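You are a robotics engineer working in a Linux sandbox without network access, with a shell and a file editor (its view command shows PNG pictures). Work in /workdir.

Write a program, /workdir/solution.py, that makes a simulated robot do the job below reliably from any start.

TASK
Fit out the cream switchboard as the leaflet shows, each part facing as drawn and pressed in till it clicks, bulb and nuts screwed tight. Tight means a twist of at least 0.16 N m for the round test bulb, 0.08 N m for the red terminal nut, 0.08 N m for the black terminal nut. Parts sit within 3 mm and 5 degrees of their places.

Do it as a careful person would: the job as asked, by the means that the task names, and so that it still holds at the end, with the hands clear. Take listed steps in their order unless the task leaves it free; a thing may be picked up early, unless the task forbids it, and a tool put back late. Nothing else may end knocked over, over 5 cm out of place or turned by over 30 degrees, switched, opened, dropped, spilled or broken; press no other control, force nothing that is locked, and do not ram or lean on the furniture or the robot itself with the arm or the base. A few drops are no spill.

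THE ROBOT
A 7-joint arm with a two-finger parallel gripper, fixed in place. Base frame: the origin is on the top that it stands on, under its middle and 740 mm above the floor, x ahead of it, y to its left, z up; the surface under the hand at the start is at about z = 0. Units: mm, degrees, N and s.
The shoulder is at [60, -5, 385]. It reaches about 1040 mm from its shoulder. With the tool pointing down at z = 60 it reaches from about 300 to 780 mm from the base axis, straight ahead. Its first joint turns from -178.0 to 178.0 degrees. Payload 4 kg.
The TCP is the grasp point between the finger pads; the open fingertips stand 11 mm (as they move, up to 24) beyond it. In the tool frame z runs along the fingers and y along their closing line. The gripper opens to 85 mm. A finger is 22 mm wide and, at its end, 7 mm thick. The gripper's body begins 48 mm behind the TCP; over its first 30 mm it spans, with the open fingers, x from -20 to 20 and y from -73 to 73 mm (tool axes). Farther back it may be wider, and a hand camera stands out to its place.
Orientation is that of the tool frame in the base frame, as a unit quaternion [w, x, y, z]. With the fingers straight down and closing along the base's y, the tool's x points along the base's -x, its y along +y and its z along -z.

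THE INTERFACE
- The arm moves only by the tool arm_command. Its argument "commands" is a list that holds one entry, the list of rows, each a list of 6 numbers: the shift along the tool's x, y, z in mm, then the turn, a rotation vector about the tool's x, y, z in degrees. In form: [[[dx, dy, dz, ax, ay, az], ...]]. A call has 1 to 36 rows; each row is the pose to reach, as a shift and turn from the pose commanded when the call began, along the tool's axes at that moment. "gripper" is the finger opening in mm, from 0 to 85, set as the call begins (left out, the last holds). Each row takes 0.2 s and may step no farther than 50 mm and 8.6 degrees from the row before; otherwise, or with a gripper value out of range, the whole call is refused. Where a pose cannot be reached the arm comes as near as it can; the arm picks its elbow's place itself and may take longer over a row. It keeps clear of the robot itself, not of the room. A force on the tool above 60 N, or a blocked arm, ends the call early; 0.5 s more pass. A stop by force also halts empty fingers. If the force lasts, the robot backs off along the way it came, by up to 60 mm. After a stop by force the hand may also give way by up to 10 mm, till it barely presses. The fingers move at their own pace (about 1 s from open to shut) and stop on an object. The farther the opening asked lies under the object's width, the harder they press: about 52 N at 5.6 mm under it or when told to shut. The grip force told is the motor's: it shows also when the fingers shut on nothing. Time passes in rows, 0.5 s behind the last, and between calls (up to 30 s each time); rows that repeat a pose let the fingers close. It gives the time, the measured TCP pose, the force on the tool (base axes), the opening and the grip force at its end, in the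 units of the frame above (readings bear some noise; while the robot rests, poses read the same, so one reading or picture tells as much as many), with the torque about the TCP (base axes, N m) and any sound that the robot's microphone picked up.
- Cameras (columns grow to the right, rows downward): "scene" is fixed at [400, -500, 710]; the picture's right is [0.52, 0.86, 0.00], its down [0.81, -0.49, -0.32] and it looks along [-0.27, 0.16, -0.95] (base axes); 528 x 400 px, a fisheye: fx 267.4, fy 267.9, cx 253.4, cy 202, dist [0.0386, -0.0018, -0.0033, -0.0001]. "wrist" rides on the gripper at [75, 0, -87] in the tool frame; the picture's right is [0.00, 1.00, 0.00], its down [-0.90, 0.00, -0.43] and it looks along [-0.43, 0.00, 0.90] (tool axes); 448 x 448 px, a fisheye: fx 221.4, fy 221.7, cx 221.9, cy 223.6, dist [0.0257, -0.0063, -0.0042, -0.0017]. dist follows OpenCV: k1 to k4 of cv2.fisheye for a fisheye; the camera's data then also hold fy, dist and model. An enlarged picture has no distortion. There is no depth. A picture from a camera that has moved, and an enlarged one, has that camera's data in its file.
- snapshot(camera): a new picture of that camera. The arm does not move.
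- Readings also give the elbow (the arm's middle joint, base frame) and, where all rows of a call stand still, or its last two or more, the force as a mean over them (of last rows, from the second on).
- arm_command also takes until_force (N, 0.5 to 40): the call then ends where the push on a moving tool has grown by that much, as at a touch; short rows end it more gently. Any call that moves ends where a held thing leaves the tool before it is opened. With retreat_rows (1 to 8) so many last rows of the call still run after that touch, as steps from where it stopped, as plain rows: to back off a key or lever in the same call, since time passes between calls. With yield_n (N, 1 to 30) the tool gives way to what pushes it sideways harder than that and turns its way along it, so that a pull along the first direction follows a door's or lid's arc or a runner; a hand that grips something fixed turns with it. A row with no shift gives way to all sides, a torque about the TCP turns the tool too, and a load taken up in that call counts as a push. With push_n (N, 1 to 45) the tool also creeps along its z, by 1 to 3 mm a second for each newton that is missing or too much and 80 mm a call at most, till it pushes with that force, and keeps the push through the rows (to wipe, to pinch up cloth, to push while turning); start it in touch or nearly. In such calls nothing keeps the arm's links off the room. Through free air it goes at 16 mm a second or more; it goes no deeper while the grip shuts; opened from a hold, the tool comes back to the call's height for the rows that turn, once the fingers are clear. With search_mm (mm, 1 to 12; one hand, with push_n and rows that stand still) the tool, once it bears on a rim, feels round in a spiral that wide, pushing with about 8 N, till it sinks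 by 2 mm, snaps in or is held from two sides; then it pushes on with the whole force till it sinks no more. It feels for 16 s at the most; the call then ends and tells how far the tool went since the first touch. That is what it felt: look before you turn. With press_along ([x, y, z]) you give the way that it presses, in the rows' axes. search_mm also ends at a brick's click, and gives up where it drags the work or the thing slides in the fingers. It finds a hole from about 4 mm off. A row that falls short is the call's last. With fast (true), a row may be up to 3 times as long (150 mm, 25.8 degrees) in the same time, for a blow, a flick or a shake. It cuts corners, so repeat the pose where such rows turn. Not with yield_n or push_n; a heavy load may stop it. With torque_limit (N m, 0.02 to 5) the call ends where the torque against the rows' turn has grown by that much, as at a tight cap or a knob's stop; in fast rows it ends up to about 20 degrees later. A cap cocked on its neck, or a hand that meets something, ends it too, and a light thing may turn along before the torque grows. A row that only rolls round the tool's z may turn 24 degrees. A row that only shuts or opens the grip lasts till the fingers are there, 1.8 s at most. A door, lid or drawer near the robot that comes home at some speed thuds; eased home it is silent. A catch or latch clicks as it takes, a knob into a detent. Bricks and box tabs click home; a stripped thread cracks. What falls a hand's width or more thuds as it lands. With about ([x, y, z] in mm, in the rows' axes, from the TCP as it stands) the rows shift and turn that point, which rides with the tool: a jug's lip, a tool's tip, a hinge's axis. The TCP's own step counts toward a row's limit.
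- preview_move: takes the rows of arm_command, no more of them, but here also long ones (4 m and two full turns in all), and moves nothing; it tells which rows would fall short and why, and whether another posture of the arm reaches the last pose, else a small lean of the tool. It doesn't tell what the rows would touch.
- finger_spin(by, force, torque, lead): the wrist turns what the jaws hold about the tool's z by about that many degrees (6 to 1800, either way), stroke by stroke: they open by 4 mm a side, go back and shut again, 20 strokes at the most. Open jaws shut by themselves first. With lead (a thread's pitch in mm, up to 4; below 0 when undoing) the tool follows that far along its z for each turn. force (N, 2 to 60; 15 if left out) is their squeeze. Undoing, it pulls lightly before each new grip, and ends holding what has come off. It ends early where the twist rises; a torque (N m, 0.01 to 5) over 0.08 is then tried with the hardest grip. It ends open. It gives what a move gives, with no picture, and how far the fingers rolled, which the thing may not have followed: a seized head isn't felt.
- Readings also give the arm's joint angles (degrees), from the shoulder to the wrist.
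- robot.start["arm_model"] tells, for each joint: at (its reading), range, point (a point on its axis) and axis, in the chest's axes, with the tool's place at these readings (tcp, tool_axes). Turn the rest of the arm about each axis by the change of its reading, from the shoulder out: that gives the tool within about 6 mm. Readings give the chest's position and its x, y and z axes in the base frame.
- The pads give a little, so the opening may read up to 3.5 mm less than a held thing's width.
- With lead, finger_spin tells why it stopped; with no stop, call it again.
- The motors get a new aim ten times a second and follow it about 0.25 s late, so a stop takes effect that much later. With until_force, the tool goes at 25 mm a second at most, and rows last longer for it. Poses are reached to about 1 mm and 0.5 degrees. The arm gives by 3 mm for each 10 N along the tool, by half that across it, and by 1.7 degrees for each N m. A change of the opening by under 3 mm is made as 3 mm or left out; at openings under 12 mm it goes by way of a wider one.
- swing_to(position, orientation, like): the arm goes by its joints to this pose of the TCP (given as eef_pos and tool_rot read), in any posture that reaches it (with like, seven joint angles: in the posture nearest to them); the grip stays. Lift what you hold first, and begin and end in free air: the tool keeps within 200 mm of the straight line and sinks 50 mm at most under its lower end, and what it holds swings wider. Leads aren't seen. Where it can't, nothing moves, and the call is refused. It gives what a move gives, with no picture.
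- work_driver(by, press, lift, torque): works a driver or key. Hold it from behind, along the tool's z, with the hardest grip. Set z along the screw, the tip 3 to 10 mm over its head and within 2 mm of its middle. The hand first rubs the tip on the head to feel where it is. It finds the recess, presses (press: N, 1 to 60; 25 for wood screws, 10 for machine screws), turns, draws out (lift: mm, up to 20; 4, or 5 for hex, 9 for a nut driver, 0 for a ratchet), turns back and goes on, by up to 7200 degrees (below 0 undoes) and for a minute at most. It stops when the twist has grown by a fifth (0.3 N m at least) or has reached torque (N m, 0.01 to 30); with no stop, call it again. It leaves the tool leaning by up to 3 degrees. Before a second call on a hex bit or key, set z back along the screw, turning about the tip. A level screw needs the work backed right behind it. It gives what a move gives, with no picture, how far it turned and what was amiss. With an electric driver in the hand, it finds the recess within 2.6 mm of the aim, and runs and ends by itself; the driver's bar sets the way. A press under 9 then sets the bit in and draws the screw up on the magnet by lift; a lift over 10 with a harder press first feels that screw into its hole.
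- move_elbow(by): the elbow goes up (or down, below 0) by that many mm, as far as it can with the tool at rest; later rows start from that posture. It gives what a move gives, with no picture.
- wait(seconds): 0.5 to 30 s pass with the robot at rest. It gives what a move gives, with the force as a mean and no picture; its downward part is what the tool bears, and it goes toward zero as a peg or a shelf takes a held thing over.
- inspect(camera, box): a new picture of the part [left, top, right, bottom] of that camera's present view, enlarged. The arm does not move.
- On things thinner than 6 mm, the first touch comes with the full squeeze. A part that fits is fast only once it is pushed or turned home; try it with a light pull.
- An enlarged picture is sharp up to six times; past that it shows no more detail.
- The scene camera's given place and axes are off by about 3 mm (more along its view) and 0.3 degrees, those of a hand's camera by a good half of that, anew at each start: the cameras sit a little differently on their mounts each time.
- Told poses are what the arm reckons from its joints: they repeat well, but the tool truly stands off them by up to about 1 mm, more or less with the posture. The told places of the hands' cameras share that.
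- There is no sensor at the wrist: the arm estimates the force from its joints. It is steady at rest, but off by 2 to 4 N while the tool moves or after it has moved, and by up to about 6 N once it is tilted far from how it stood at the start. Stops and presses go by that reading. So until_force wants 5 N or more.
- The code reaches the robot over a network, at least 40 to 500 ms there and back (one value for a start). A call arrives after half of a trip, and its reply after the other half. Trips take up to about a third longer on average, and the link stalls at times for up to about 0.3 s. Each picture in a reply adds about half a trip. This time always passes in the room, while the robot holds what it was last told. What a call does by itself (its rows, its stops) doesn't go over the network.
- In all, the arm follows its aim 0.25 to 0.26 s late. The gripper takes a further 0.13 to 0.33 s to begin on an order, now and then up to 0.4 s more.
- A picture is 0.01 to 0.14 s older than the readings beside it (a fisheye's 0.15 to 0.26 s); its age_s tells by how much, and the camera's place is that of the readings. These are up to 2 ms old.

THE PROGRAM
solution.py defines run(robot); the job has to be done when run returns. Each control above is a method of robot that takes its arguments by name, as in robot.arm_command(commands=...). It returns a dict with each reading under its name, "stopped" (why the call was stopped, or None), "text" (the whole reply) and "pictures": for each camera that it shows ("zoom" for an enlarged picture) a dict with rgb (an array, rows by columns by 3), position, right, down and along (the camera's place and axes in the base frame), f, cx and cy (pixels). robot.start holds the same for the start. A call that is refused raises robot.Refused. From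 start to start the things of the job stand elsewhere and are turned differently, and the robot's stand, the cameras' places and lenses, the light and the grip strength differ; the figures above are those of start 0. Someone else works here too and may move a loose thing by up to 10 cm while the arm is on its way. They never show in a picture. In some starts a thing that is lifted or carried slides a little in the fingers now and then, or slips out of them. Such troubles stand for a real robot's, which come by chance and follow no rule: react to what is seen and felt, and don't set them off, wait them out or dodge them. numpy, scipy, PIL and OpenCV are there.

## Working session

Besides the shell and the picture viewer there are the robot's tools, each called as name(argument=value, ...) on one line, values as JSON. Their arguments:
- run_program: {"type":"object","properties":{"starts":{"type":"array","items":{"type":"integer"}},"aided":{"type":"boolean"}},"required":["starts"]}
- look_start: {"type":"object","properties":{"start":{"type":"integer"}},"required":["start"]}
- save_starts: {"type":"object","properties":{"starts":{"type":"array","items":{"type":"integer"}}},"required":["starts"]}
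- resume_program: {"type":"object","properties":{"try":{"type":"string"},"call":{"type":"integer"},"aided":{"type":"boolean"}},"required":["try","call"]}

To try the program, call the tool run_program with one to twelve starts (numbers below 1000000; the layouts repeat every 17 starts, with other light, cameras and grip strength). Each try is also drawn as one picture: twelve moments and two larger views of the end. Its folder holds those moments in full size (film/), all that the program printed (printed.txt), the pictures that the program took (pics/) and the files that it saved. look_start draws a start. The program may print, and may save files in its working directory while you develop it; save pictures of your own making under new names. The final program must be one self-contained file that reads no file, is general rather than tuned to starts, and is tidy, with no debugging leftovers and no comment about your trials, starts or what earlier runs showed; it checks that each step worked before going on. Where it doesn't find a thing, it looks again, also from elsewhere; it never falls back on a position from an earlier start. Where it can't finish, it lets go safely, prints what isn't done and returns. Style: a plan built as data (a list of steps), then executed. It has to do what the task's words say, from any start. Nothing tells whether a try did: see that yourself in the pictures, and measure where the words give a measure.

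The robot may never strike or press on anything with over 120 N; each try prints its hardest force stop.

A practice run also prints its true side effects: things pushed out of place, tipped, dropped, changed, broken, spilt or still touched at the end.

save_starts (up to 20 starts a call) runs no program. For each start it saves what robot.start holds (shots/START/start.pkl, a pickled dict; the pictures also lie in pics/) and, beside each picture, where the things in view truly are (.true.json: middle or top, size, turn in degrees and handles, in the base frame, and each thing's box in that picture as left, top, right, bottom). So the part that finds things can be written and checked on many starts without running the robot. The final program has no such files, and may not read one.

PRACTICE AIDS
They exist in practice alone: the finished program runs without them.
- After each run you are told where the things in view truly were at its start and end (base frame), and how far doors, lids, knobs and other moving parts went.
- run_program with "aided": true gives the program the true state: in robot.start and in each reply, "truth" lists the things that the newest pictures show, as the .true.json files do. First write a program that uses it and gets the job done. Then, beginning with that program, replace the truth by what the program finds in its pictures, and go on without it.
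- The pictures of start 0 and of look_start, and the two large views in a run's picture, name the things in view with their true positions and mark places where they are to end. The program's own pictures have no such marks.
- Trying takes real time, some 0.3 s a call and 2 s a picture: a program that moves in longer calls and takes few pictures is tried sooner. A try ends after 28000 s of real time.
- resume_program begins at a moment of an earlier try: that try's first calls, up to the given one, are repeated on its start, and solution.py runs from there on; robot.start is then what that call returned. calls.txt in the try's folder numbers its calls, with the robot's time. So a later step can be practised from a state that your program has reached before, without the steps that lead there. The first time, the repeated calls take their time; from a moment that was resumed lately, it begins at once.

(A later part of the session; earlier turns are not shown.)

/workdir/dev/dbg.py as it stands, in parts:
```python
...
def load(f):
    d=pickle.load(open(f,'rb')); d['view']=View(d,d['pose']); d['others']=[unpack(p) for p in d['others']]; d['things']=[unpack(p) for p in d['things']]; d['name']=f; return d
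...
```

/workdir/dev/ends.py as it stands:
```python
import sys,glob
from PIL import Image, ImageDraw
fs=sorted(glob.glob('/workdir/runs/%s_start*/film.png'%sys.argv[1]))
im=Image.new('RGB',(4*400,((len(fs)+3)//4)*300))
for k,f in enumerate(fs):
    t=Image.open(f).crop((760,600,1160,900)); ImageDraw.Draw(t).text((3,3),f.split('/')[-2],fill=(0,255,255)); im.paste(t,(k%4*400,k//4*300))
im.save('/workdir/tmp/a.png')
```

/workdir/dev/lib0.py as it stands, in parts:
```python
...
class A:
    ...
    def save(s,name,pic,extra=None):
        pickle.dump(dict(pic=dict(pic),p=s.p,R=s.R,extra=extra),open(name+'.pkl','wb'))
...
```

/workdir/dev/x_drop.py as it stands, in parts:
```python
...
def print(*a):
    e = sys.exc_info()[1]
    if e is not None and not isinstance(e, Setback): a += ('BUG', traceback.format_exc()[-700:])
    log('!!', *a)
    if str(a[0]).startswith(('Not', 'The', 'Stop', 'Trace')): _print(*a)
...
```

run_program(starts=[1027,1033,1034,1035,1036,5100,5101,5102,5105,5108,5109,5111])

```text
start 1027: the program ran to its end; ended at 2483 s after 1241 calls; force stops 0; side effects: none; picture: runs/039_start1027/film.png
truly, at the start (base frame, mm): red terminal middle [501.0, 420.0, 10.0], turned -117.0 degrees; bulb holder middle [392.0, 305.0, 22.0], turned 92.0 degrees; white socket middle [553.0, -125.0, 15.0], turned -9.0 degrees; black socket middle [254.0, -178.0, 15.0], turned 39.0 degrees; fan regulator middle [253.0, -75.0, 19.0], turned -101.0 degrees; main switch middle [216.0, 571.0, 16.0], turned -3.0 degrees; fuse base middle [72.0, 470.0, 14.0], turned 8.0 degrees; pilot lamp middle [289.0, 377.0, 12.0], turned -174.0 degrees; piano switch middle [418.0, 90.0, 12.0], turned 68.0 degrees; piano switch middle [418.0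, -55.0, 12.0], turned 56.0 degrees; piano switch middle [69.0, -306.0, 12.0], turned -18.0 degrees; piano switch middle [372.0, -171.0, 12.0], turned -160.0 degrees; fuse carrier middle [242.0, 491.0, 10.0], turned -17.0 degrees; regulator knob middle [405.0, 162.0, 9.0], turned 77.0 degrees; red terminal nut middle [192.0, -284.0, 10.0], turned -85.0 degrees; black terminal nut middle [354.0, -289.0, 10.0], turned 57.0 degrees
truly, at the end (base frame, mm): red terminal middle [336.0, 285.0, 49.0], turned 180.0 degrees; black terminal middle [286.0, 285.0, 49.0], turned -90.0 degrees; bulb holder middle [310.0, 222.0, 53.0], turned 180.0 degrees; white socket middle [310.0, 156.0, 46.0], turned -90.0 degrees; black socket middle [310.0, 92.0, 46.0], turned -90.0 degrees; fan regulator middle [310.0, 28.0, 50.0], turned -90.0 degrees; main switch middle [216.0, 272.0, 47.0], turned -90.0 degrees; fuse base middle [216.0, 221.0, 45.0], turned -90.0 degrees; pilot lamp middle [216.0, 177.0, 48.0], turned -90.0 degrees; piano switch middle [216.0, 99.0, 47.0], turned -90.0 degrees; piano switch middle [216.0, 137.0, 47.0], turned -90.0 degrees; piano switch middle [216.0, 23.0, 47.0], turned -90.0 degrees; piano switch middle [216.0, 61.0, 47.0], turned -90.0 degrees; fuse carrier middle [216.0, 221.0, 63.0], turned -90.0 degrees; regulator knob middle [310.0, 28.0, 66.0], turned -90.0 degrees; red terminal nut middle [336.0, 285.0, 65.0], turned 72.0 degrees
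white socket: a swing was stopped (the held thing left the tool; the commanded pose is now the measured one)
white socket: it is not where it was seen
The switchboard is fitted out.

start 1033: the program ran to its end; ended at 2500 s after 1183 calls; force stops 0; side effects: none; picture: runs/039_start1033/film.png
truly, at the start (base frame, mm): red terminal middle [89.0, 249.0, 10.0], turned 81.0 degrees; black terminal middle [164.0, 570.0, 10.0], turned -80.0 degrees; bulb holder middle [227.0, 496.0, 22.0], turned 130.0 degrees; white socket middle [489.0, -108.0, 15.0], turned -161.0 degrees; black socket middle [414.0, 194.0, 15.0], turned 170.0 degrees; fan regulator middle [158.0, -289.0, 19.0], turned 14.0 degrees; main switch middle [208.0, 652.0, 16.0], turned 40.0 degrees; fuse base middle [142.0, 456.0, 14.0], turned -113.0 degrees; pilot lamp middle [500.0, 608.0, 12.0], turned 41.0 degrees; piano switch middle [211.0, -6.0, 16.0], turned -108.0 degrees; piano switch middle [346.0, -25.0, 12.0], turned 131.0 degrees; piano switch middle [404.0, -180.0, 12.0], turned -19.0 degrees; piano switch middle [270.0, -246.0, 12.0], turned -174.0 degrees; fuse carrier middle [313.0, 479.0, 10.0], turned 89.0 degrees; regulator knob middle [176.0, -211.0, 9.0], turned -110.0 degrees; red terminal nut middle [448.0, 38.0, 10.0], turned -135.0 degrees
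truly, at the end (base frame, mm): red terminal middle [336.0, 335.0, 49.0], turned 90.0 degrees; black terminal middle [286.0, 335.0, 49.0], turned -90.0 degrees; bulb holder middle [310.0, 272.0, 53.0], turned 180.0 degrees; white socket middle [310.0, 206.0, 46.0], turned -90.0 degrees; black socket middle [310.0, 142.0, 46.0], turned -90.0 degrees; fan regulator middle [310.0, 78.0, 50.0], turned -90.0 degrees; main switch middle [216.0, 322.0, 47.0], turned -90.0 degrees; fuse base middle [216.0, 271.0, 45.0], turned -90.0 degrees; pilot lamp middle [216.0, 227.0, 48.0], turned 90.0 degrees; piano switch middle [216.0, 73.0, 47.0], turned -90.0 degrees; piano switch middle [216.0, 111.0, 47.0], turned -90.0 degrees; piano switch middle [216.0, 149.0, 47.0], turned -90.0 degrees; piano switch middle [216.0, 187.0, 47.0], turned -91.0 degrees; fuse carrier middle [216.0, 271.0, 63.0], turned -91.0 degrees; regulator knob middle [310.0, 78.0, 66.0], turned -90.0 degrees; red terminal nut middle [336.0, 335.0, 65.0], turned -90.0 degrees
fuse carrier: a swing was stopped (the held thing left the tool; the commanded pose is now the measured one)
The switchboard is fitted out.

start 1034: the program ran to its end; ended at 2188 s after 1190 calls; force stops 0; side effects: none; picture: runs/039_start1034/film.png
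truly, at the start (base frame, mm): red terminal middle [409.0, 249.0, 10.0], turned -39.0 degrees; black terminal middle [165.0, 474.0, 10.0], turned -97.0 degrees; bulb holder middle [130.0, 279.0, 22.0], turned 174.0 degrees; white socket middle [426.0, 103.0, 15.0], turned 4.0 degrees; black socket middle [498.0, -262.0, 15.0], turned -98.0 degrees; fan regulator middle [390.0, -184.0, 19.0], turned -78.0 degrees; main switch middle [300.0, 461.0, 16.0], turned -178.0 degrees; fuse base middle [213.0, 367.0, 14.0], turned -61.0 degrees; pilot lamp middle [-6.0, 380.0, 12.0], turned 96.0 degrees; piano switch middle [236.0, -122.0, 16.0], turned -121.0 degrees; piano switch middle [408.0, 6.0, 12.0], turned 101.0 degrees; piano switch middle [201.0, -231.0, 12.0], turned 121.0 degrees; piano switch middle [273.0, -354.0, 12.0], turned 118.0 degrees; fuse carrier middle [525.0, 492.0, 10.0], turned -12.0 degrees; regulator knob middle [329.0, -257.0, 9.0], turned -86.0 degrees; red terminal nut middle [267.0, -197.0, 10.0], turned 29.0 degrees
truly, at the end (base frame, mm): red terminal middle [336.0, 235.0, 49.0], turned -90.0 degrees; black terminal middle [286.0, 235.0, 49.0], turned -90.0 degrees; bulb holder middle [310.0, 172.0, 53.0], turned 180.0 degrees; white socket middle [310.0, 106.0, 46.0], turned -90.0 degrees; black socket middle [310.0, 42.0, 46.0], turned -90.0 degrees; fan regulator middle [310.0, -22.0, 50.0], turned -90.0 degrees; main switch middle [216.0, 222.0, 47.0], turned -91.0 degrees; fuse base middle [216.0, 171.0, 45.0], turned -90.0 degrees; pilot lamp middle [216.0, 127.0, 48.0], turned -90.0 degrees; piano switch middle [216.0, -27.0, 47.0], turned -90.0 degrees; piano switch middle [216.0, 87.0, 47.0], turned -90.0 degrees; piano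 switch middle [216.0, 11.0, 47.0], turned -90.0 degrees; piano switch middle [216.0, 49.0, 47.0], turned -90.0 degrees; fuse carrier middle [216.0, 171.0, 63.0], turned -90.0 degrees; regulator knob middle [310.0, -22.0, 66.0], turned -90.0 degrees; red terminal nut middle [336.0, 235.0, 65.0], turned 179.0 degrees
fan regulator: it is not where it was seen
black nut: it is not where it was seen
black nut: it is not where it was seen
The switchboard is fitted out.

start 1035: the program ran to its end; ended at 2231 s after 1206 calls; force stops 0; side effects: none; picture: runs/039_start1035/film.png
truly, at the start (base frame, mm): red terminal middle [84.0, 526.0, 10.0], turned 132.0 degrees; black terminal middle [514.0, 487.0, 10.0], turned 73.0 degrees; bulb holder middle [2.0, 286.0, 22.0], turned -104.0 degrees; white socket middle [419.0, -224.0, 15.0], turned 6.0 degrees; black socket middle [437.0, 63.0, 15.0], turned 104.0 degrees; fan regulator middle [336.0, -294.0, 19.0], turned -50.0 degrees; main switch middle [497.0, 367.0, 16.0], turned -132.0 degrees; fuse base middle [166.0, 589.0, 14.0], turned 139.0 degrees; pilot lamp middle [287.0, 401.0, 12.0], turned -29.0 degrees; piano switch middle [337.0, -114.0, 12.0], turned 25.0 degrees; piano switch middle [248.0, -420.0, 12.0], turned -55.0 degrees; piano switch middle [156.0, -265.0, 12.0], turned 128.0 degrees; fuse carrier middle [441.0, 204.0, 10.0], turned -129.0 degrees; regulator knob middle [266.0, -134.0, 9.0], turned -147.0 degrees; red terminal nut middle [401.0, -283.0, 10.0], turned -82.0 degrees; black terminal nut middle [447.0, -41.0, 10.0], turned -26.0 degrees
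truly, at the end (base frame, mm): red terminal middle [336.0, 235.0, 49.0], turned 180.0 degrees; black terminal middle [286.0, 235.0, 49.0], turned -90.0 degrees; bulb holder middle [310.0, 172.0, 53.0], turned -90.0 degrees; white socket middle [310.0, 106.0, 46.0], turned -90.0 degrees; black socket middle [310.0, 42.0, 46.0], turned -90.0 degrees; fan regulator middle [310.0, -22.0, 50.0], turned -90.0 degrees; main switch middle [216.0, 222.0, 47.0], turned -91.0 degrees; fuse base middle [216.0, 171.0, 45.0], turned 90.0 degrees; pilot lamp middle [216.0, 127.0, 48.0], turned -90.0 degrees; piano switch middle [216.0, 11.0, 47.0], turned -90.0 degrees; piano switch middle [216.0, 87.0, 47.0], turned -90.0 degrees; piano switch middle [216.0, -27.0, 47.0], turned -90.0 degrees; piano switch middle [216.0, 49.0, 47.0], turned -90.0 degrees; fuse carrier middle [216.0, 171.0, 63.0], turned -91.0 degrees; regulator knob middle [310.0, -22.0, 66.0], turned -90.0 degrees; red terminal nut middle [336.0, 235.0, 65.0], turned 47.0 degrees
bulb holder: it has slipped in the fingers
black terminal: a swing was stopped (the held thing left the tool; the commanded pose is now the measured one)
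piano switch: a swing was stopped (the held thing left the tool; the commanded pose is now the measured one)
The switchboard is fitted out.

start 1036: the program ran to its end; ended at 2449 s after 1304 calls; force stops 0; side effects: none; picture: runs/039_start1036/film.png
truly, at the start (base frame, mm): red terminal middle [411.0, 275.0, 10.0], turned 15.0 degrees; black terminal middle [301.0, 417.0, 10.0], turned -105.0 degrees; bulb holder middle [571.0, 474.0, 22.0], turned 159.0 degrees; white socket middle [438.0, 133.0, 15.0], turned 73.0 degrees; black socket middle [317.0, -134.0, 15.0], turned -179.0 degrees; fan regulator middle [444.0, -223.0, 19.0], turned -50.0 degrees; main switch middle [89.0, 254.0, 16.0], turned 136.0 degrees; fuse base middle [190.0, 380.0, 14.0], turned -13.0 degrees; pilot lamp middle [197.0, 608.0, 12.0], turned -91.0 degrees; piano switch middle [370.0, -304.0, 12.0], turned -71.0 degrees; piano switch middle [376.0, -62.0, 12.0], turned -40.0 degrees; piano switch middle [182.0, -53.0, 12.0], turned -177.0 degrees; piano switch middle [228.0, -231.0, 12.0], turned 30.0 degrees; fuse carrier middle [102.0, 486.0, 10.0], turned -65.0 degrees; regulator knob middle [439.0, -154.0, 9.0], turned -1.0 degrees; red terminal nut middle [407.0, 35.0, 10.0], turned 46.0 degrees
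truly, at the end (base frame, mm): red terminal middle [336.0, 285.0, 49.0], turned -180.0 degrees; black terminal middle [286.0, 285.0, 49.0], turned -90.0 degrees; bulb holder middle [310.0, 222.0, 53.0], turned 90.0 degrees; white socket middle [310.0, 156.0, 46.0], turned -90.0 degrees; black socket middle [310.0, 92.0, 46.0], turned -90.0 degrees; fan regulator middle [310.0, 28.0, 50.0], turned -90.0 degrees; main switch middle [216.0, 272.0, 47.0], turned -90.0 degrees; fuse base middle [216.0, 221.0, 45.0], turned 90.0 degrees; pilot lamp middle [216.0, 177.0, 48.0], turned -90.0 degrees; piano switch middle [216.0, 23.0, 47.0], turned -90.0 degrees; piano switch middle [216.0, 99.0, 47.0], turned -90.0 degrees; piano switch middle [216.0, 137.0, 47.0], turned -90.0 degrees; piano switch middle [216.0, 61.0, 47.0], turned -90.0 degrees; fuse carrier middle [215.0, 221.0, 63.0], turned 90.0 degrees; regulator knob middle [310.0, 28.0, 66.0], turned -90.0 degrees; red terminal nut middle [336.0, 285.0, 65.0], turned 119.0 degrees
fuse base: the fingers did not shut on it as they should
fuse carrier: it has slipped in the fingers
The switchboard is fitted out.

start 5100: the program ran to its end; ended at 2053 s after 1127 calls; force stops 0; side effects: none; picture: runs/039_start5100/film.png
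truly, at the start (base frame, mm): red terminal middle [421.0, 619.0, 10.0], turned -23.0 degrees; black terminal middle [517.0, 466.0, 10.0], turned 70.0 degrees; bulb holder middle [127.0, 333.0, 22.0], turned -67.0 degrees; white socket middle [418.0, -5.0, 15.0], turned -150.0 degrees; black socket middle [316.0, -193.0, 15.0], turned -28.0 degrees; fan regulator middle [391.0, -324.0, 19.0], turned -37.0 degrees; main switch middle [433.0, 176.0, 16.0], turned 74.0 degrees; fuse base middle [276.0, 591.0, 14.0], turned -38.0 degrees; pilot lamp middle [440.0, 248.0, 12.0], turned 22.0 degrees; piano switch middle [348.0, -103.0, 12.0], turned -119.0 degrees; piano switch middle [252.0, -111.0, 12.0], turned 29.0 degrees; piano switch middle [170.0, -121.0, 16.0], turned -123.0 degrees; piano switch middle [154.0, -218.0, 12.0], turned 95.0 degrees; fuse carrier middle [201.0, 428.0, 10.0], turned -33.0 degrees; regulator knob middle [414.0, -117.0, 9.0], turned 40.0 degrees; red terminal nut middle [518.0, -183.0, 10.0], turned 167.0 degrees
truly, at the end (base frame, mm): red terminal middle [336.0, 285.0, 49.0], turned -91.0 degrees; black terminal middle [286.0, 285.0, 49.0], turned -90.0 degrees; bulb holder middle [310.0, 222.0, 53.0], turned -90.0 degrees; white socket middle [310.0, 156.0, 46.0], turned -90.0 degrees; black socket middle [310.0, 92.0, 46.0], turned -90.0 degrees; fan regulator middle [310.0, 28.0, 50.0], turned -90.0 degrees; main switch middle [216.0, 272.0, 47.0], turned -90.0 degrees; fuse base middle [216.0, 221.0, 45.0], turned -90.0 degrees; pilot lamp middle [216.0, 177.0, 48.0], turned 90.0 degrees; piano switch middle [216.0, 137.0, 47.0], turned -90.0 degrees; piano switch middle [216.0, 61.0, 47.0], turned -90.0 degrees; piano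 switch middle [216.0, 23.0, 47.0], turned -90.0 degrees; piano switch middle [216.0, 99.0, 47.0], turned -90.0 degrees; fuse carrier middle [216.0, 221.0, 63.0], turned -90.0 degrees; regulator knob middle [310.0, 28.0, 66.0], turned -90.0 degrees; red terminal nut middle [336.0, 285.0, 65.0], turned -147.0 degrees
The switchboard is fitted out.

start 5101: the program ran to its end; ended at 2746 s after 1162 calls; force stops 0; side effects: none; picture: runs/039_start5101/film.png
truly, at the start (base frame, mm): red terminal middle [817.0, 123.0, 10.0], turned -98.0 degrees; black terminal middle [541.0, -38.0, 10.0], turned 17.0 degrees; bulb holder middle [668.0, 242.0, 22.0], turned 58.0 degrees; black socket middle [94.0, -309.0, 15.0], turned 8.0 degrees; fan regulator middle [185.0, -243.0, 19.0], turned 133.0 degrees; main switch middle [318.0, 241.0, 16.0], turned -27.0 degrees; fuse base middle [595.0, 203.0, 14.0], turned 144.0 degrees; pilot lamp middle [474.0, 307.0, 12.0], turned 166.0 degrees; piano switch middle [275.0, -230.0, 12.0], turned 61.0 degrees; piano switch middle [202.0, -350.0, 12.0], turned -91.0 degrees; piano switch middle [286.0, -476.0, 12.0], turned -142.0 degrees; piano switch middle [315.0, -385.0, 12.0], turned -58.0 degrees; fuse carrier middle [638.0, 351.0, 10.0], turned -37.0 degrees; regulator knob middle [302.0, -307.0, 9.0], turned 63.0 degrees; red terminal nut middle [393.0, -181.0, 10.0], turned -63.0 degrees; black terminal nut middle [525.0, -110.0, 10.0], turned -19.0 degrees
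truly, at the end (base frame, mm): red terminal middle [510.0, 35.0, 49.0], turned 134.0 degrees; black terminal middle [474.0, 70.0, 49.0], turned 45.0 degrees; bulb holder middle [447.0, 8.0, 53.0], turned 45.0 degrees; white socket middle [400.0, -38.0, 46.0], turned -135.0 degrees; black socket middle [355.0, -83.0, 46.0], turned -135.0 degrees; fan regulator middle [310.0, -129.0, 50.0], turned -135.0 degrees; main switch middle [416.0, 110.0, 47.0], turned -136.0 degrees; fuse base middle [380.0, 74.0, 45.0], turned -135.0 degrees; pilot lamp middle [349.0, 43.0, 48.0], turned 45.0 degrees; piano switch middle [320.0, 15.0, 47.0], turned -135.0 degrees; piano switch middle [267.0, -39.0, 47.0], turned -136.0 degrees; piano switch middle [240.0, -66.0, 47.0], turned -135.0 degrees; piano switch middle [293.0, -12.0, 47.0], turned -136.0 degrees; fuse carrier middle [380.0, 74.0, 63.0], turned -135.0 degrees; regulator knob middle [310.0, -129.0, 66.0], turned -135.0 degrees; red terminal nut middle [510.0, 35.0, 65.0], turned -46.0 degrees
fan regulator: the fingers did not shut on it as they should
The switchboard is fitted out.

start 5102: the program ran to its end; ended at 2262 s after 1201 calls; force stops 0; side effects: none; picture: runs/039_start5102/film.png
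truly, at the start (base frame, mm): red terminal middle [546.0, -59.0, 10.0], turned 150.0 degrees; black terminal middle [645.0, -23.0, 10.0], turned -129.0 degrees; bulb holder middle [554.0, 222.0, 22.0], turned 85.0 degrees; white socket middle [166.0, -235.0, 15.0], turned -125.0 degrees; black socket middle [144.0, -469.0, 15.0], turned -96.0 degrees; fan regulator middle [49.0, -376.0, 19.0], turned 114.0 degrees; main switch middle [334.0, 157.0, 16.0], turned 156.0 degrees; fuse base middle [510.0, -117.0, 14.0], turned 160.0 degrees; pilot lamp middle [406.0, 356.0, 12.0], turned -112.0 degrees; piano switch middle [-112.0, -249.0, 12.0], turned -166.0 degrees; piano switch middle [-66.0, -335.0, 12.0], turned -90.0 degrees; piano switch middle [390.0, -232.0, 12.0], turned -3.0 degrees; piano switch middle [354.0, -330.0, 12.0], turned 150.0 degrees; fuse carrier middle [595.0, 327.0, 10.0], turned 175.0 degrees; regulator knob middle [306.0, -262.0, 9.0], turned 41.0 degrees; red terminal nut middle [442.0, -144.0, 10.0], turned -179.0 degrees
truly, at the end (base frame, mm): red terminal middle [474.0, -1.0, 49.0], turned 135.0 degrees; black terminal middle [439.0, 35.0, 49.0], turned 135.0 degrees; bulb holder middle [412.0, -27.0, 53.0], turned 45.0 degrees; white socket middle [365.0, -74.0, 46.0], turned -135.0 degrees; black socket middle [320.0, -119.0, 46.0], turned -135.0 degrees; fan regulator middle [274.0, -164.0, 50.0], turned -135.0 degrees; main switch middle [380.0, 75.0, 47.0], turned -135.0 degrees; fuse base middle [344.0, 39.0, 45.0], turned -134.0 degrees; pilot lamp middle [313.0, 8.0, 48.0], turned -135.0 degrees; piano switch middle [231.0, -74.0, 47.0], turned -135.0 degrees; piano switch middle [204.0, -101.0, 47.0], turned -135.0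 degrees; piano switch middle [285.0, -21.0, 47.0], turned -135.0 degrees; piano switch middle [258.0, -47.0, 47.0], turned -135.0 degrees; fuse carrier middle [345.0, 39.0, 63.0], turned 45.0 degrees; regulator knob middle [274.0, -164.0, 66.0], turned -136.0 degrees; red terminal nut middle [474.0, -1.0, 65.0], turned -163.0 degrees
The switchboard is fitted out.

start 5105: the program ran to its end; ended at 2405 s after 1271 calls; force stops 0; side effects: none; picture: runs/039_start5105/film.png
truly, at the start (base frame, mm): red terminal middle [115.0, 432.0, 10.0], turned -148.0 degrees; black terminal middle [387.0, 219.0, 10.0], turned 26.0 degrees; bulb holder middle [49.0, 284.0, 22.0], turned -14.0 degrees; white socket middle [402.0, 3.0, 15.0], turned 13.0 degrees; black socket middle [324.0, -83.0, 15.0], turned 86.0 degrees; fan regulator middle [350.0, -210.0, 19.0], turned 80.0 degrees; main switch middle [275.0, 383.0, 16.0], turned 83.0 degrees; fuse base middle [262.0, 482.0, 14.0], turned 26.0 degrees; pilot lamp middle [523.0, 406.0, 12.0], turned -47.0 degrees; piano switch middle [446.0, -213.0, 12.0], turned -163.0 degrees; piano switch middle [168.0, -129.0, 12.0], turned -162.0 degrees; piano switch middle [317.0, -299.0, 12.0], turned 82.0 degrees; piano switch middle [186.0, -298.0, 12.0], turned 159.0 degrees; fuse carrier middle [488.0, 542.0, 10.0], turned 131.0 degrees; regulator knob middle [244.0, -109.0, 9.0], turned 144.0 degrees; red terminal nut middle [459.0, 136.0, 10.0], turned -11.0 degrees
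truly, at the end (base frame, mm): red terminal middle [336.0, 285.0, 49.0], turned -90.0 degrees; black terminal middle [286.0, 285.0, 49.0], turned -90.0 degrees; bulb holder middle [310.0, 222.0, 53.0], turned -180.0 degrees; white socket middle [310.0, 156.0, 46.0], turned -90.0 degrees; black socket middle [310.0, 92.0, 46.0], turned -90.0 degrees; fan regulator middle [310.0, 28.0, 50.0], turned -90.0 degrees; main switch middle [216.0, 272.0, 47.0], turned -90.0 degrees; fuse base middle [216.0, 221.0, 45.0], turned 90.0 degrees; pilot lamp middle [216.0, 177.0, 48.0], turned -90.0 degrees; piano switch middle [216.0, 61.0, 47.0], turned -90.0 degrees; piano switch middle [216.0, 99.0, 47.0], turned -90.0 degrees; piano switch middle [216.0, 137.0, 47.0], turned -91.0 degrees; piano switch middle [216.0, 23.0, 47.0], turned -90.0 degrees; fuse carrier middle [216.0, 221.0, 63.0], turned -90.0 degrees; regulator knob middle [310.0, 28.0, 66.0], turned -90.0 degrees; red terminal nut middle [336.0, 285.0, 65.0], turned 29.0 degrees
white socket: it has slipped in the fingers
piano switch: a swing was stopped (the held thing left the tool; the commanded pose is now the measured one)
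test bulb: it has slipped in the fingers
The switchboard is fitted out.

start 5108: the program ran to its end; ended at 2183 s after 1196 calls; force stops 0; side effects: none; picture: runs/039_start5108/film.png
truly, at the start (base frame, mm): red terminal middle [598.0, 184.0, 10.0], turned -122.0 degrees; black terminal middle [649.0, -31.0, 10.0], turned 36.0 degrees; bulb holder middle [448.0, 99.0, 22.0], turned -40.0 degrees; white socket middle [217.0, -383.0, 15.0], turned -35.0 degrees; black socket middle [21.0, -256.0, 15.0], turned -67.0 degrees; fan regulator middle [-75.0, -405.0, 19.0], turned 110.0 degrees; main switch middle [409.0, 191.0, 16.0], turned -44.0 degrees; fuse base middle [746.0, 53.0, 14.0], turned 31.0 degrees; pilot lamp middle [556.0, 227.0, 12.0], turned -80.0 degrees; piano switch middle [137.0, -174.0, 12.0], turned -141.0 degrees; piano switch middle [329.0, -302.0, 12.0], turned -58.0 degrees; piano switch middle [53.0, -158.0, 12.0], turned -42.0 degrees; piano switch middle [168.0, -259.0, 12.0], turned 126.0 degrees; fuse carrier middle [532.0, -101.0, 10.0], turned 45.0 degrees; regulator knob middle [399.0, -229.0, 9.0], turned -144.0 degrees; red terminal nut middle [67.0, -460.0, 10.0], turned -104.0 degrees
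truly, at the end (base frame, mm): red terminal middle [439.0, -36.0, 49.0], turned -135.0 degrees; black terminal middle [404.0, -1.0, 49.0], turned 135.0 degrees; bulb holder middle [376.0, -62.0, 53.0], turned -45.0 degrees; white socket middle [329.0, -109.0, 46.0], turned -135.0 degrees; black socket middle [284.0, -154.0, 46.0], turned -135.0 degrees; fan regulator middle [239.0, -199.0, 50.0], turned -135.0 degrees; main switch middle [345.0, 40.0, 47.0], turned -135.0 degrees; fuse base middle [309.0, 3.0, 45.0], turned -135.0 degrees; pilot lamp middle [278.0, -28.0, 48.0], turned -135.0 degrees; piano switch middle [250.0, -56.0, 47.0], turned -135.0 degrees; piano switch middle [169.0, -137.0, 47.0], turned -135.0 degrees; piano switch middle [223.0, -83.0, 47.0], turned -135.0 degrees; piano switch middle [196.0, -110.0, 47.0], turned -135.0 degrees; fuse carrier middle [309.0, 3.0, 63.0], turned -135.0 degrees; regulator knob middle [239.0, -199.0, 66.0], turned -135.0 degrees; red terminal nut middle [439.0, -36.0, 65.0], turned 27.0 degrees
fuse carrier: it has slipped in the fingers
The switchboard is fitted out.

start 5109: the program ran to its end; ended at 2285 s after 1061 calls; force stops 0; side effects: none; picture: runs/039_start5109/film.png
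truly, at the start (base frame, mm): red terminal middle [438.0, 83.0, 10.0], turned -110.0 degrees; black terminal middle [275.0, 159.0, 10.0], turned -148.0 degrees; bulb holder middle [696.0, -100.0, 22.0], turned -155.0 degrees; white socket middle [327.0, -307.0, 15.0], turned -179.0 degrees; black socket middle [180.0, -317.0, 15.0], turned 97.0 degrees; fan regulator middle [110.0, -433.0, 19.0], turned 179.0 degrees; main switch middle [474.0, 335.0, 16.0], turned 108.0 degrees; fuse base middle [473.0, -91.0, 14.0], turned -123.0 degrees; pilot lamp middle [345.0, 230.0, 12.0], turned -161.0 degrees; piano switch middle [69.0, -150.0, 16.0], turned -145.0 degrees; piano switch middle [61.0, -234.0, 12.0], turned -175.0 degrees; piano switch middle [-88.0, -300.0, 12.0], turned 155.0 degrees; piano switch middle [49.0, -365.0, 12.0], turned 56.0 degrees; fuse carrier middle [449.0, -181.0, 10.0], turned 170.0 degrees; regulator knob middle [335.0, -502.0, 9.0], turned 10.0 degrees; red terminal nut middle [426.0, -250.0, 10.0], turned 94.0 degrees
truly, at the end (base frame, mm): red terminal middle [439.0, -36.0, 49.0], turned 135.0 degrees; black terminal middle [404.0, -1.0, 49.0], turned 135.0 degrees; bulb holder middle [376.0, -62.0, 53.0], turned -136.0 degrees; white socket middle [329.0, -109.0, 46.0], turned -135.0 degrees; black socket middle [284.0, -154.0, 46.0], turned -135.0 degrees; fan regulator middle [239.0, -199.0, 50.0], turned -135.0 degrees; main switch middle [345.0, 40.0, 47.0], turned -135.0 degrees; fuse base middle [309.0, 3.0, 45.0], turned -135.0 degrees; pilot lamp middle [278.0, -28.0, 48.0], turned -135.0 degrees; piano switch middle [169.0, -137.0, 47.0], turned -135.0 degrees; piano switch middle [223.0, -83.0, 47.0], turned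 -135.0 degrees; piano switch middle [196.0, -110.0, 47.0], turned -135.0 degrees; piano switch middle [250.0, -56.0, 47.0], turned -135.0 degrees; fuse carrier middle [309.0, 3.0, 63.0], turned -135.0 degrees; regulator knob middle [239.0, -199.0, 66.0], turned -135.0 degrees; red terminal nut middle [439.0, -36.0, 65.0], turned 125.0 degrees
The switchboard is fitted out.

start 5111: the program ran to its end; ended at 2740 s after 1166 calls; force stops 0; side effects: none; picture: runs/039_start5111/film.png
truly, at the start (base frame, mm): red terminal middle [306.0, -245.0, 10.0], turned 51.0 degrees; black terminal middle [338.0, 64.0, 10.0], turned 74.0 degrees; bulb holder middle [406.0, -24.0, 22.0], turned 126.0 degrees; white socket middle [-76.0, -490.0, 15.0], turned 88.0 degrees; black socket middle [72.0, -449.0, 15.0], turned -11.0 degrees; fan regulator middle [-126.0, -332.0, 19.0], turned 115.0 degrees; main switch middle [163.0, 87.0, 16.0], turned -120.0 degrees; fuse base middle [330.0, 151.0, 14.0], turned -49.0 degrees; pilot lamp middle [688.0, 96.0, 12.0], turned -65.0 degrees; piano switch middle [-31.0, -295.0, 12.0], turned 123.0 degrees; piano switch middle [182.0, -398.0, 12.0], turned 160.0 degrees; piano switch middle [-14.0, -425.0, 12.0], turned -26.0 degrees; piano switch middle [42.0, -333.0, 12.0], turned -33.0 degrees; fuse carrier middle [465.0, 47.0, 10.0], turned -102.0 degrees; regulator knob middle [143.0, -592.0, 9.0], turned 49.0 degrees; red terminal nut middle [300.0, -305.0, 10.0], turned 68.0 degrees
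truly, at the end (base frame, mm): red terminal middle [368.0, -107.0, 49.0], turned 136.0 degrees; black terminal middle [333.0, -71.0, 49.0], turned 135.0 degrees; bulb holder middle [305.0, -133.0, 53.0], turned -134.0 degrees; white socket middle [259.0, -180.0, 46.0], turned -135.0 degrees; black socket middle [213.0, -225.0, 46.0], turned -135.0 degrees; fan regulator middle [168.0, -270.0, 50.0], turned -135.0 degrees; main switch middle [274.0, -31.0, 47.0], turned -136.0 degrees; fuse base middle [238.0, -67.0, 45.0], turned -135.0 degrees; pilot lamp middle [207.0, -98.0, 48.0], turned -135.0 degrees; piano switch middle [152.0, -153.0, 47.0], turned -135.0 degrees; piano switch middle [98.0, -207.0, 47.0], turned -134.0 degrees; piano switch middle [179.0, -127.0, 47.0], turned -135.0 degrees; piano switch middle [125.0, -180.0, 47.0], turned -134.0 degrees; fuse carrier middle [238.0, -67.0, 63.0], turned -135.0 degrees; regulator knob middle [168.0, -270.0, 66.0], turned -135.0 degrees; red terminal nut middle [368.0, -107.0, 65.0], turned 126.0 degrees
black terminal: something is in the way where it was to stand
The switchboard is fitted out.
```

```bash
cd /workdir; cmp solution.py tmp/final_039.py && cmp solution.py runs/039_start5111/solution.py && echo "same file as the one run"; python3 dev/ends.py 039; tail -12 runs/039_start5105/calls.txt | cut -c1-220; grep -c "" runs/039_start5105/calls.txt; grep -i -c -E "snap|click" runs/039_start5105/calls.txt
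```

```text
same file as the one run
1260 2274.3 s arm_command
1261 2275.8 s arm_command
1262 2277.0 s arm_command
1263 2338.9 s finger_spin
1264 2385.0 s finger_spin
1265 2398.0 s finger_spin
1266 2398.8 s arm_command
1267 2400.9 s arm_command
1268 2402.0 s wait
1269 2402.2 s inspect
1270 2402.5 s inspect
1271 2404.8 s arm_command
1271
0
```

View /workdir/tmp/a.png

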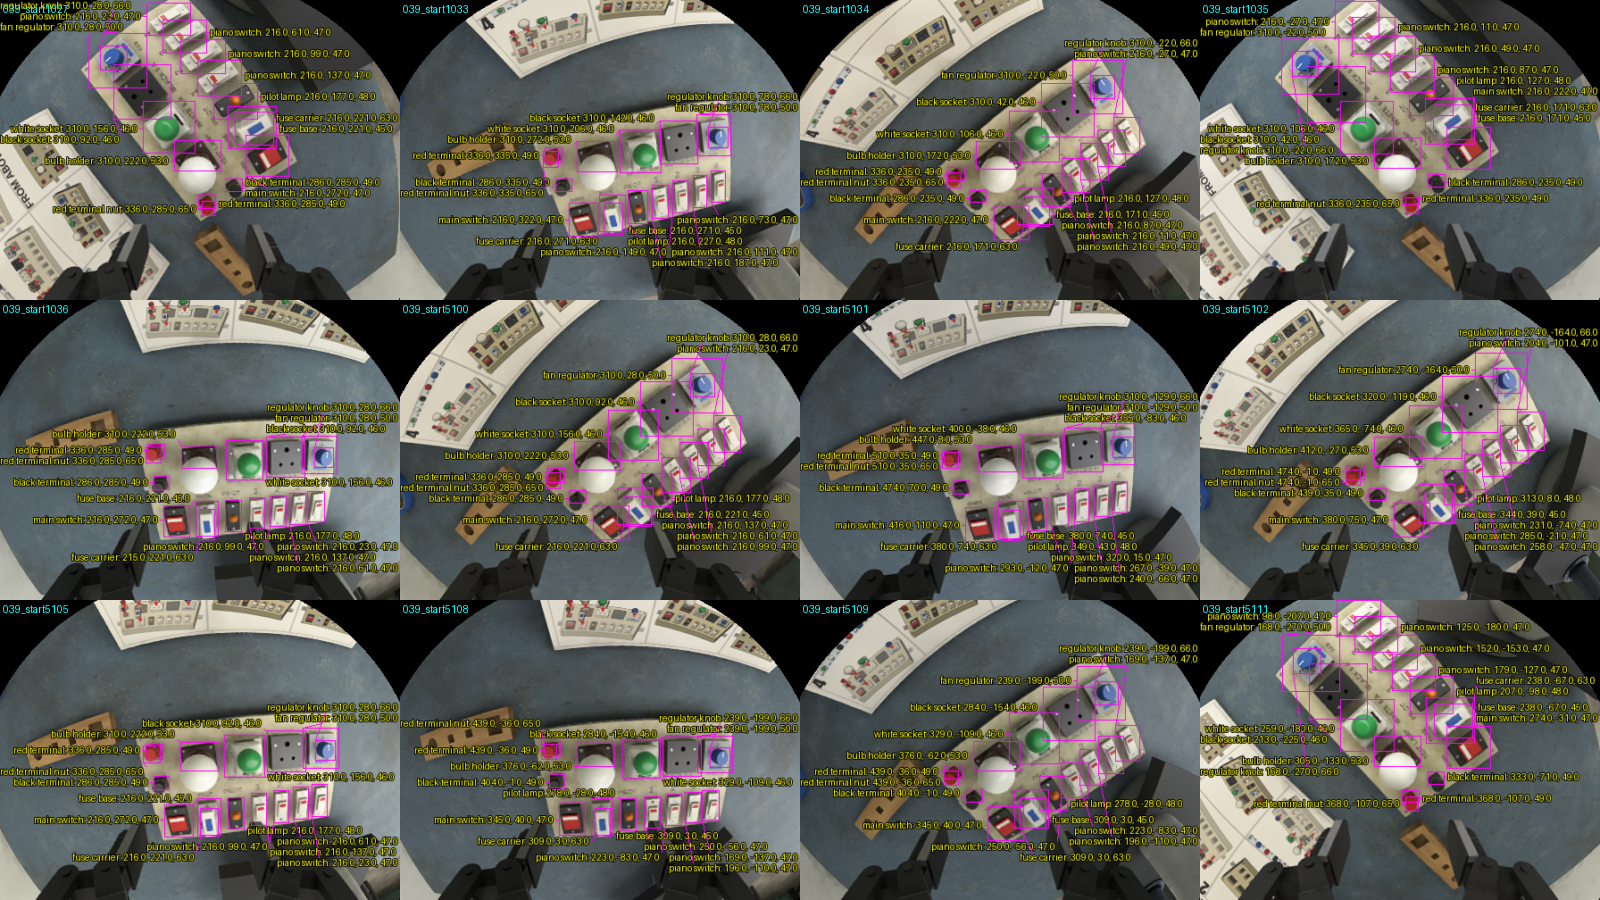

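```bash
cd /workdir; cat > dev/nuts.py <<'E'
import glob, json, numpy as np
from PIL import Image, ImageDraw
T={1027:(286,285),1033:(286,335),1034:(286,235),1035:(286,235),1036:(286,285),5100:(286,285),5101:(474,70),5102:(439,35),5105:(286,285),5108:(404,-1),5109:(404,-1),5111:(333,-71)}
out=Image.new('RGB',(6*260,2*260))
for k,(s,xy) in enumerate(T.items()):
    best=None
    for p in glob.glob('runs/039_start%d/pics/*_zoom.json'%s):
        j=json.load(open(p)); d=np.array([*xy,65.])-j['position']; z=d@j['along']
        if z>0 and np.hypot(d@j['right'],d@j['down'])<8 and j['f']/z>4:
            n=int(p.split('/')[-1].split('_')[0])
            if not best or n>best[0]: best=(n,p)
    if best:
        t=Image.open(best[1][:-5]+'.png').convert('RGB').resize((260,260)).point(lambda v:int(255*(v/255)**.7))
        ImageDraw.Draw(t).text((3,3),'%d call %d'%(s,best[0]),fill=(0,255,255)); out.paste(t,(k%6*260,k//6*260))
    else: print('no close-up',s)
out.save('tmp/b.png')
E
python3 dev/nuts.py; cat runs/039_start*/printed.txt | sed 's/^[a-z ]*: //' | cut -c1-60 | sort | uniq -c
```

```text
     12 The switchboard is fitted out.
      5 a swing was stopped (the held thing left the tool; the comma
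      5 it has slipped in the fingers
      4 it is not where it was seen
      1 something is in the way where it was to stand
      2 the fingers did not shut on it as they should
```

View /workdir/tmp/b.png

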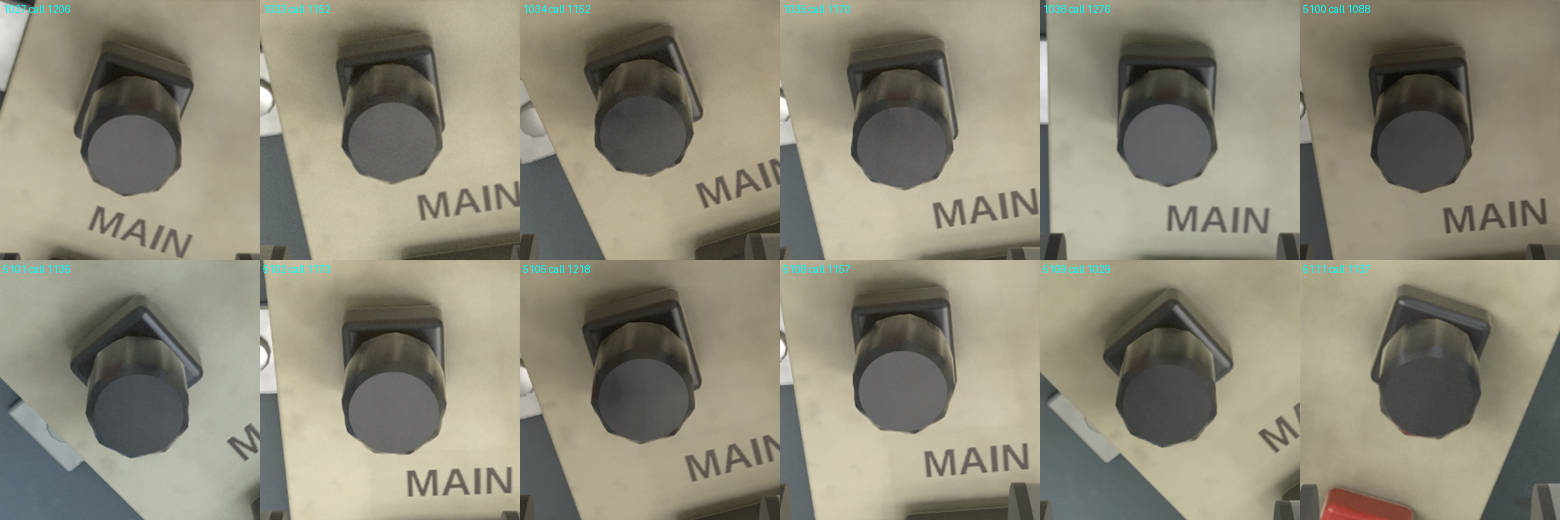

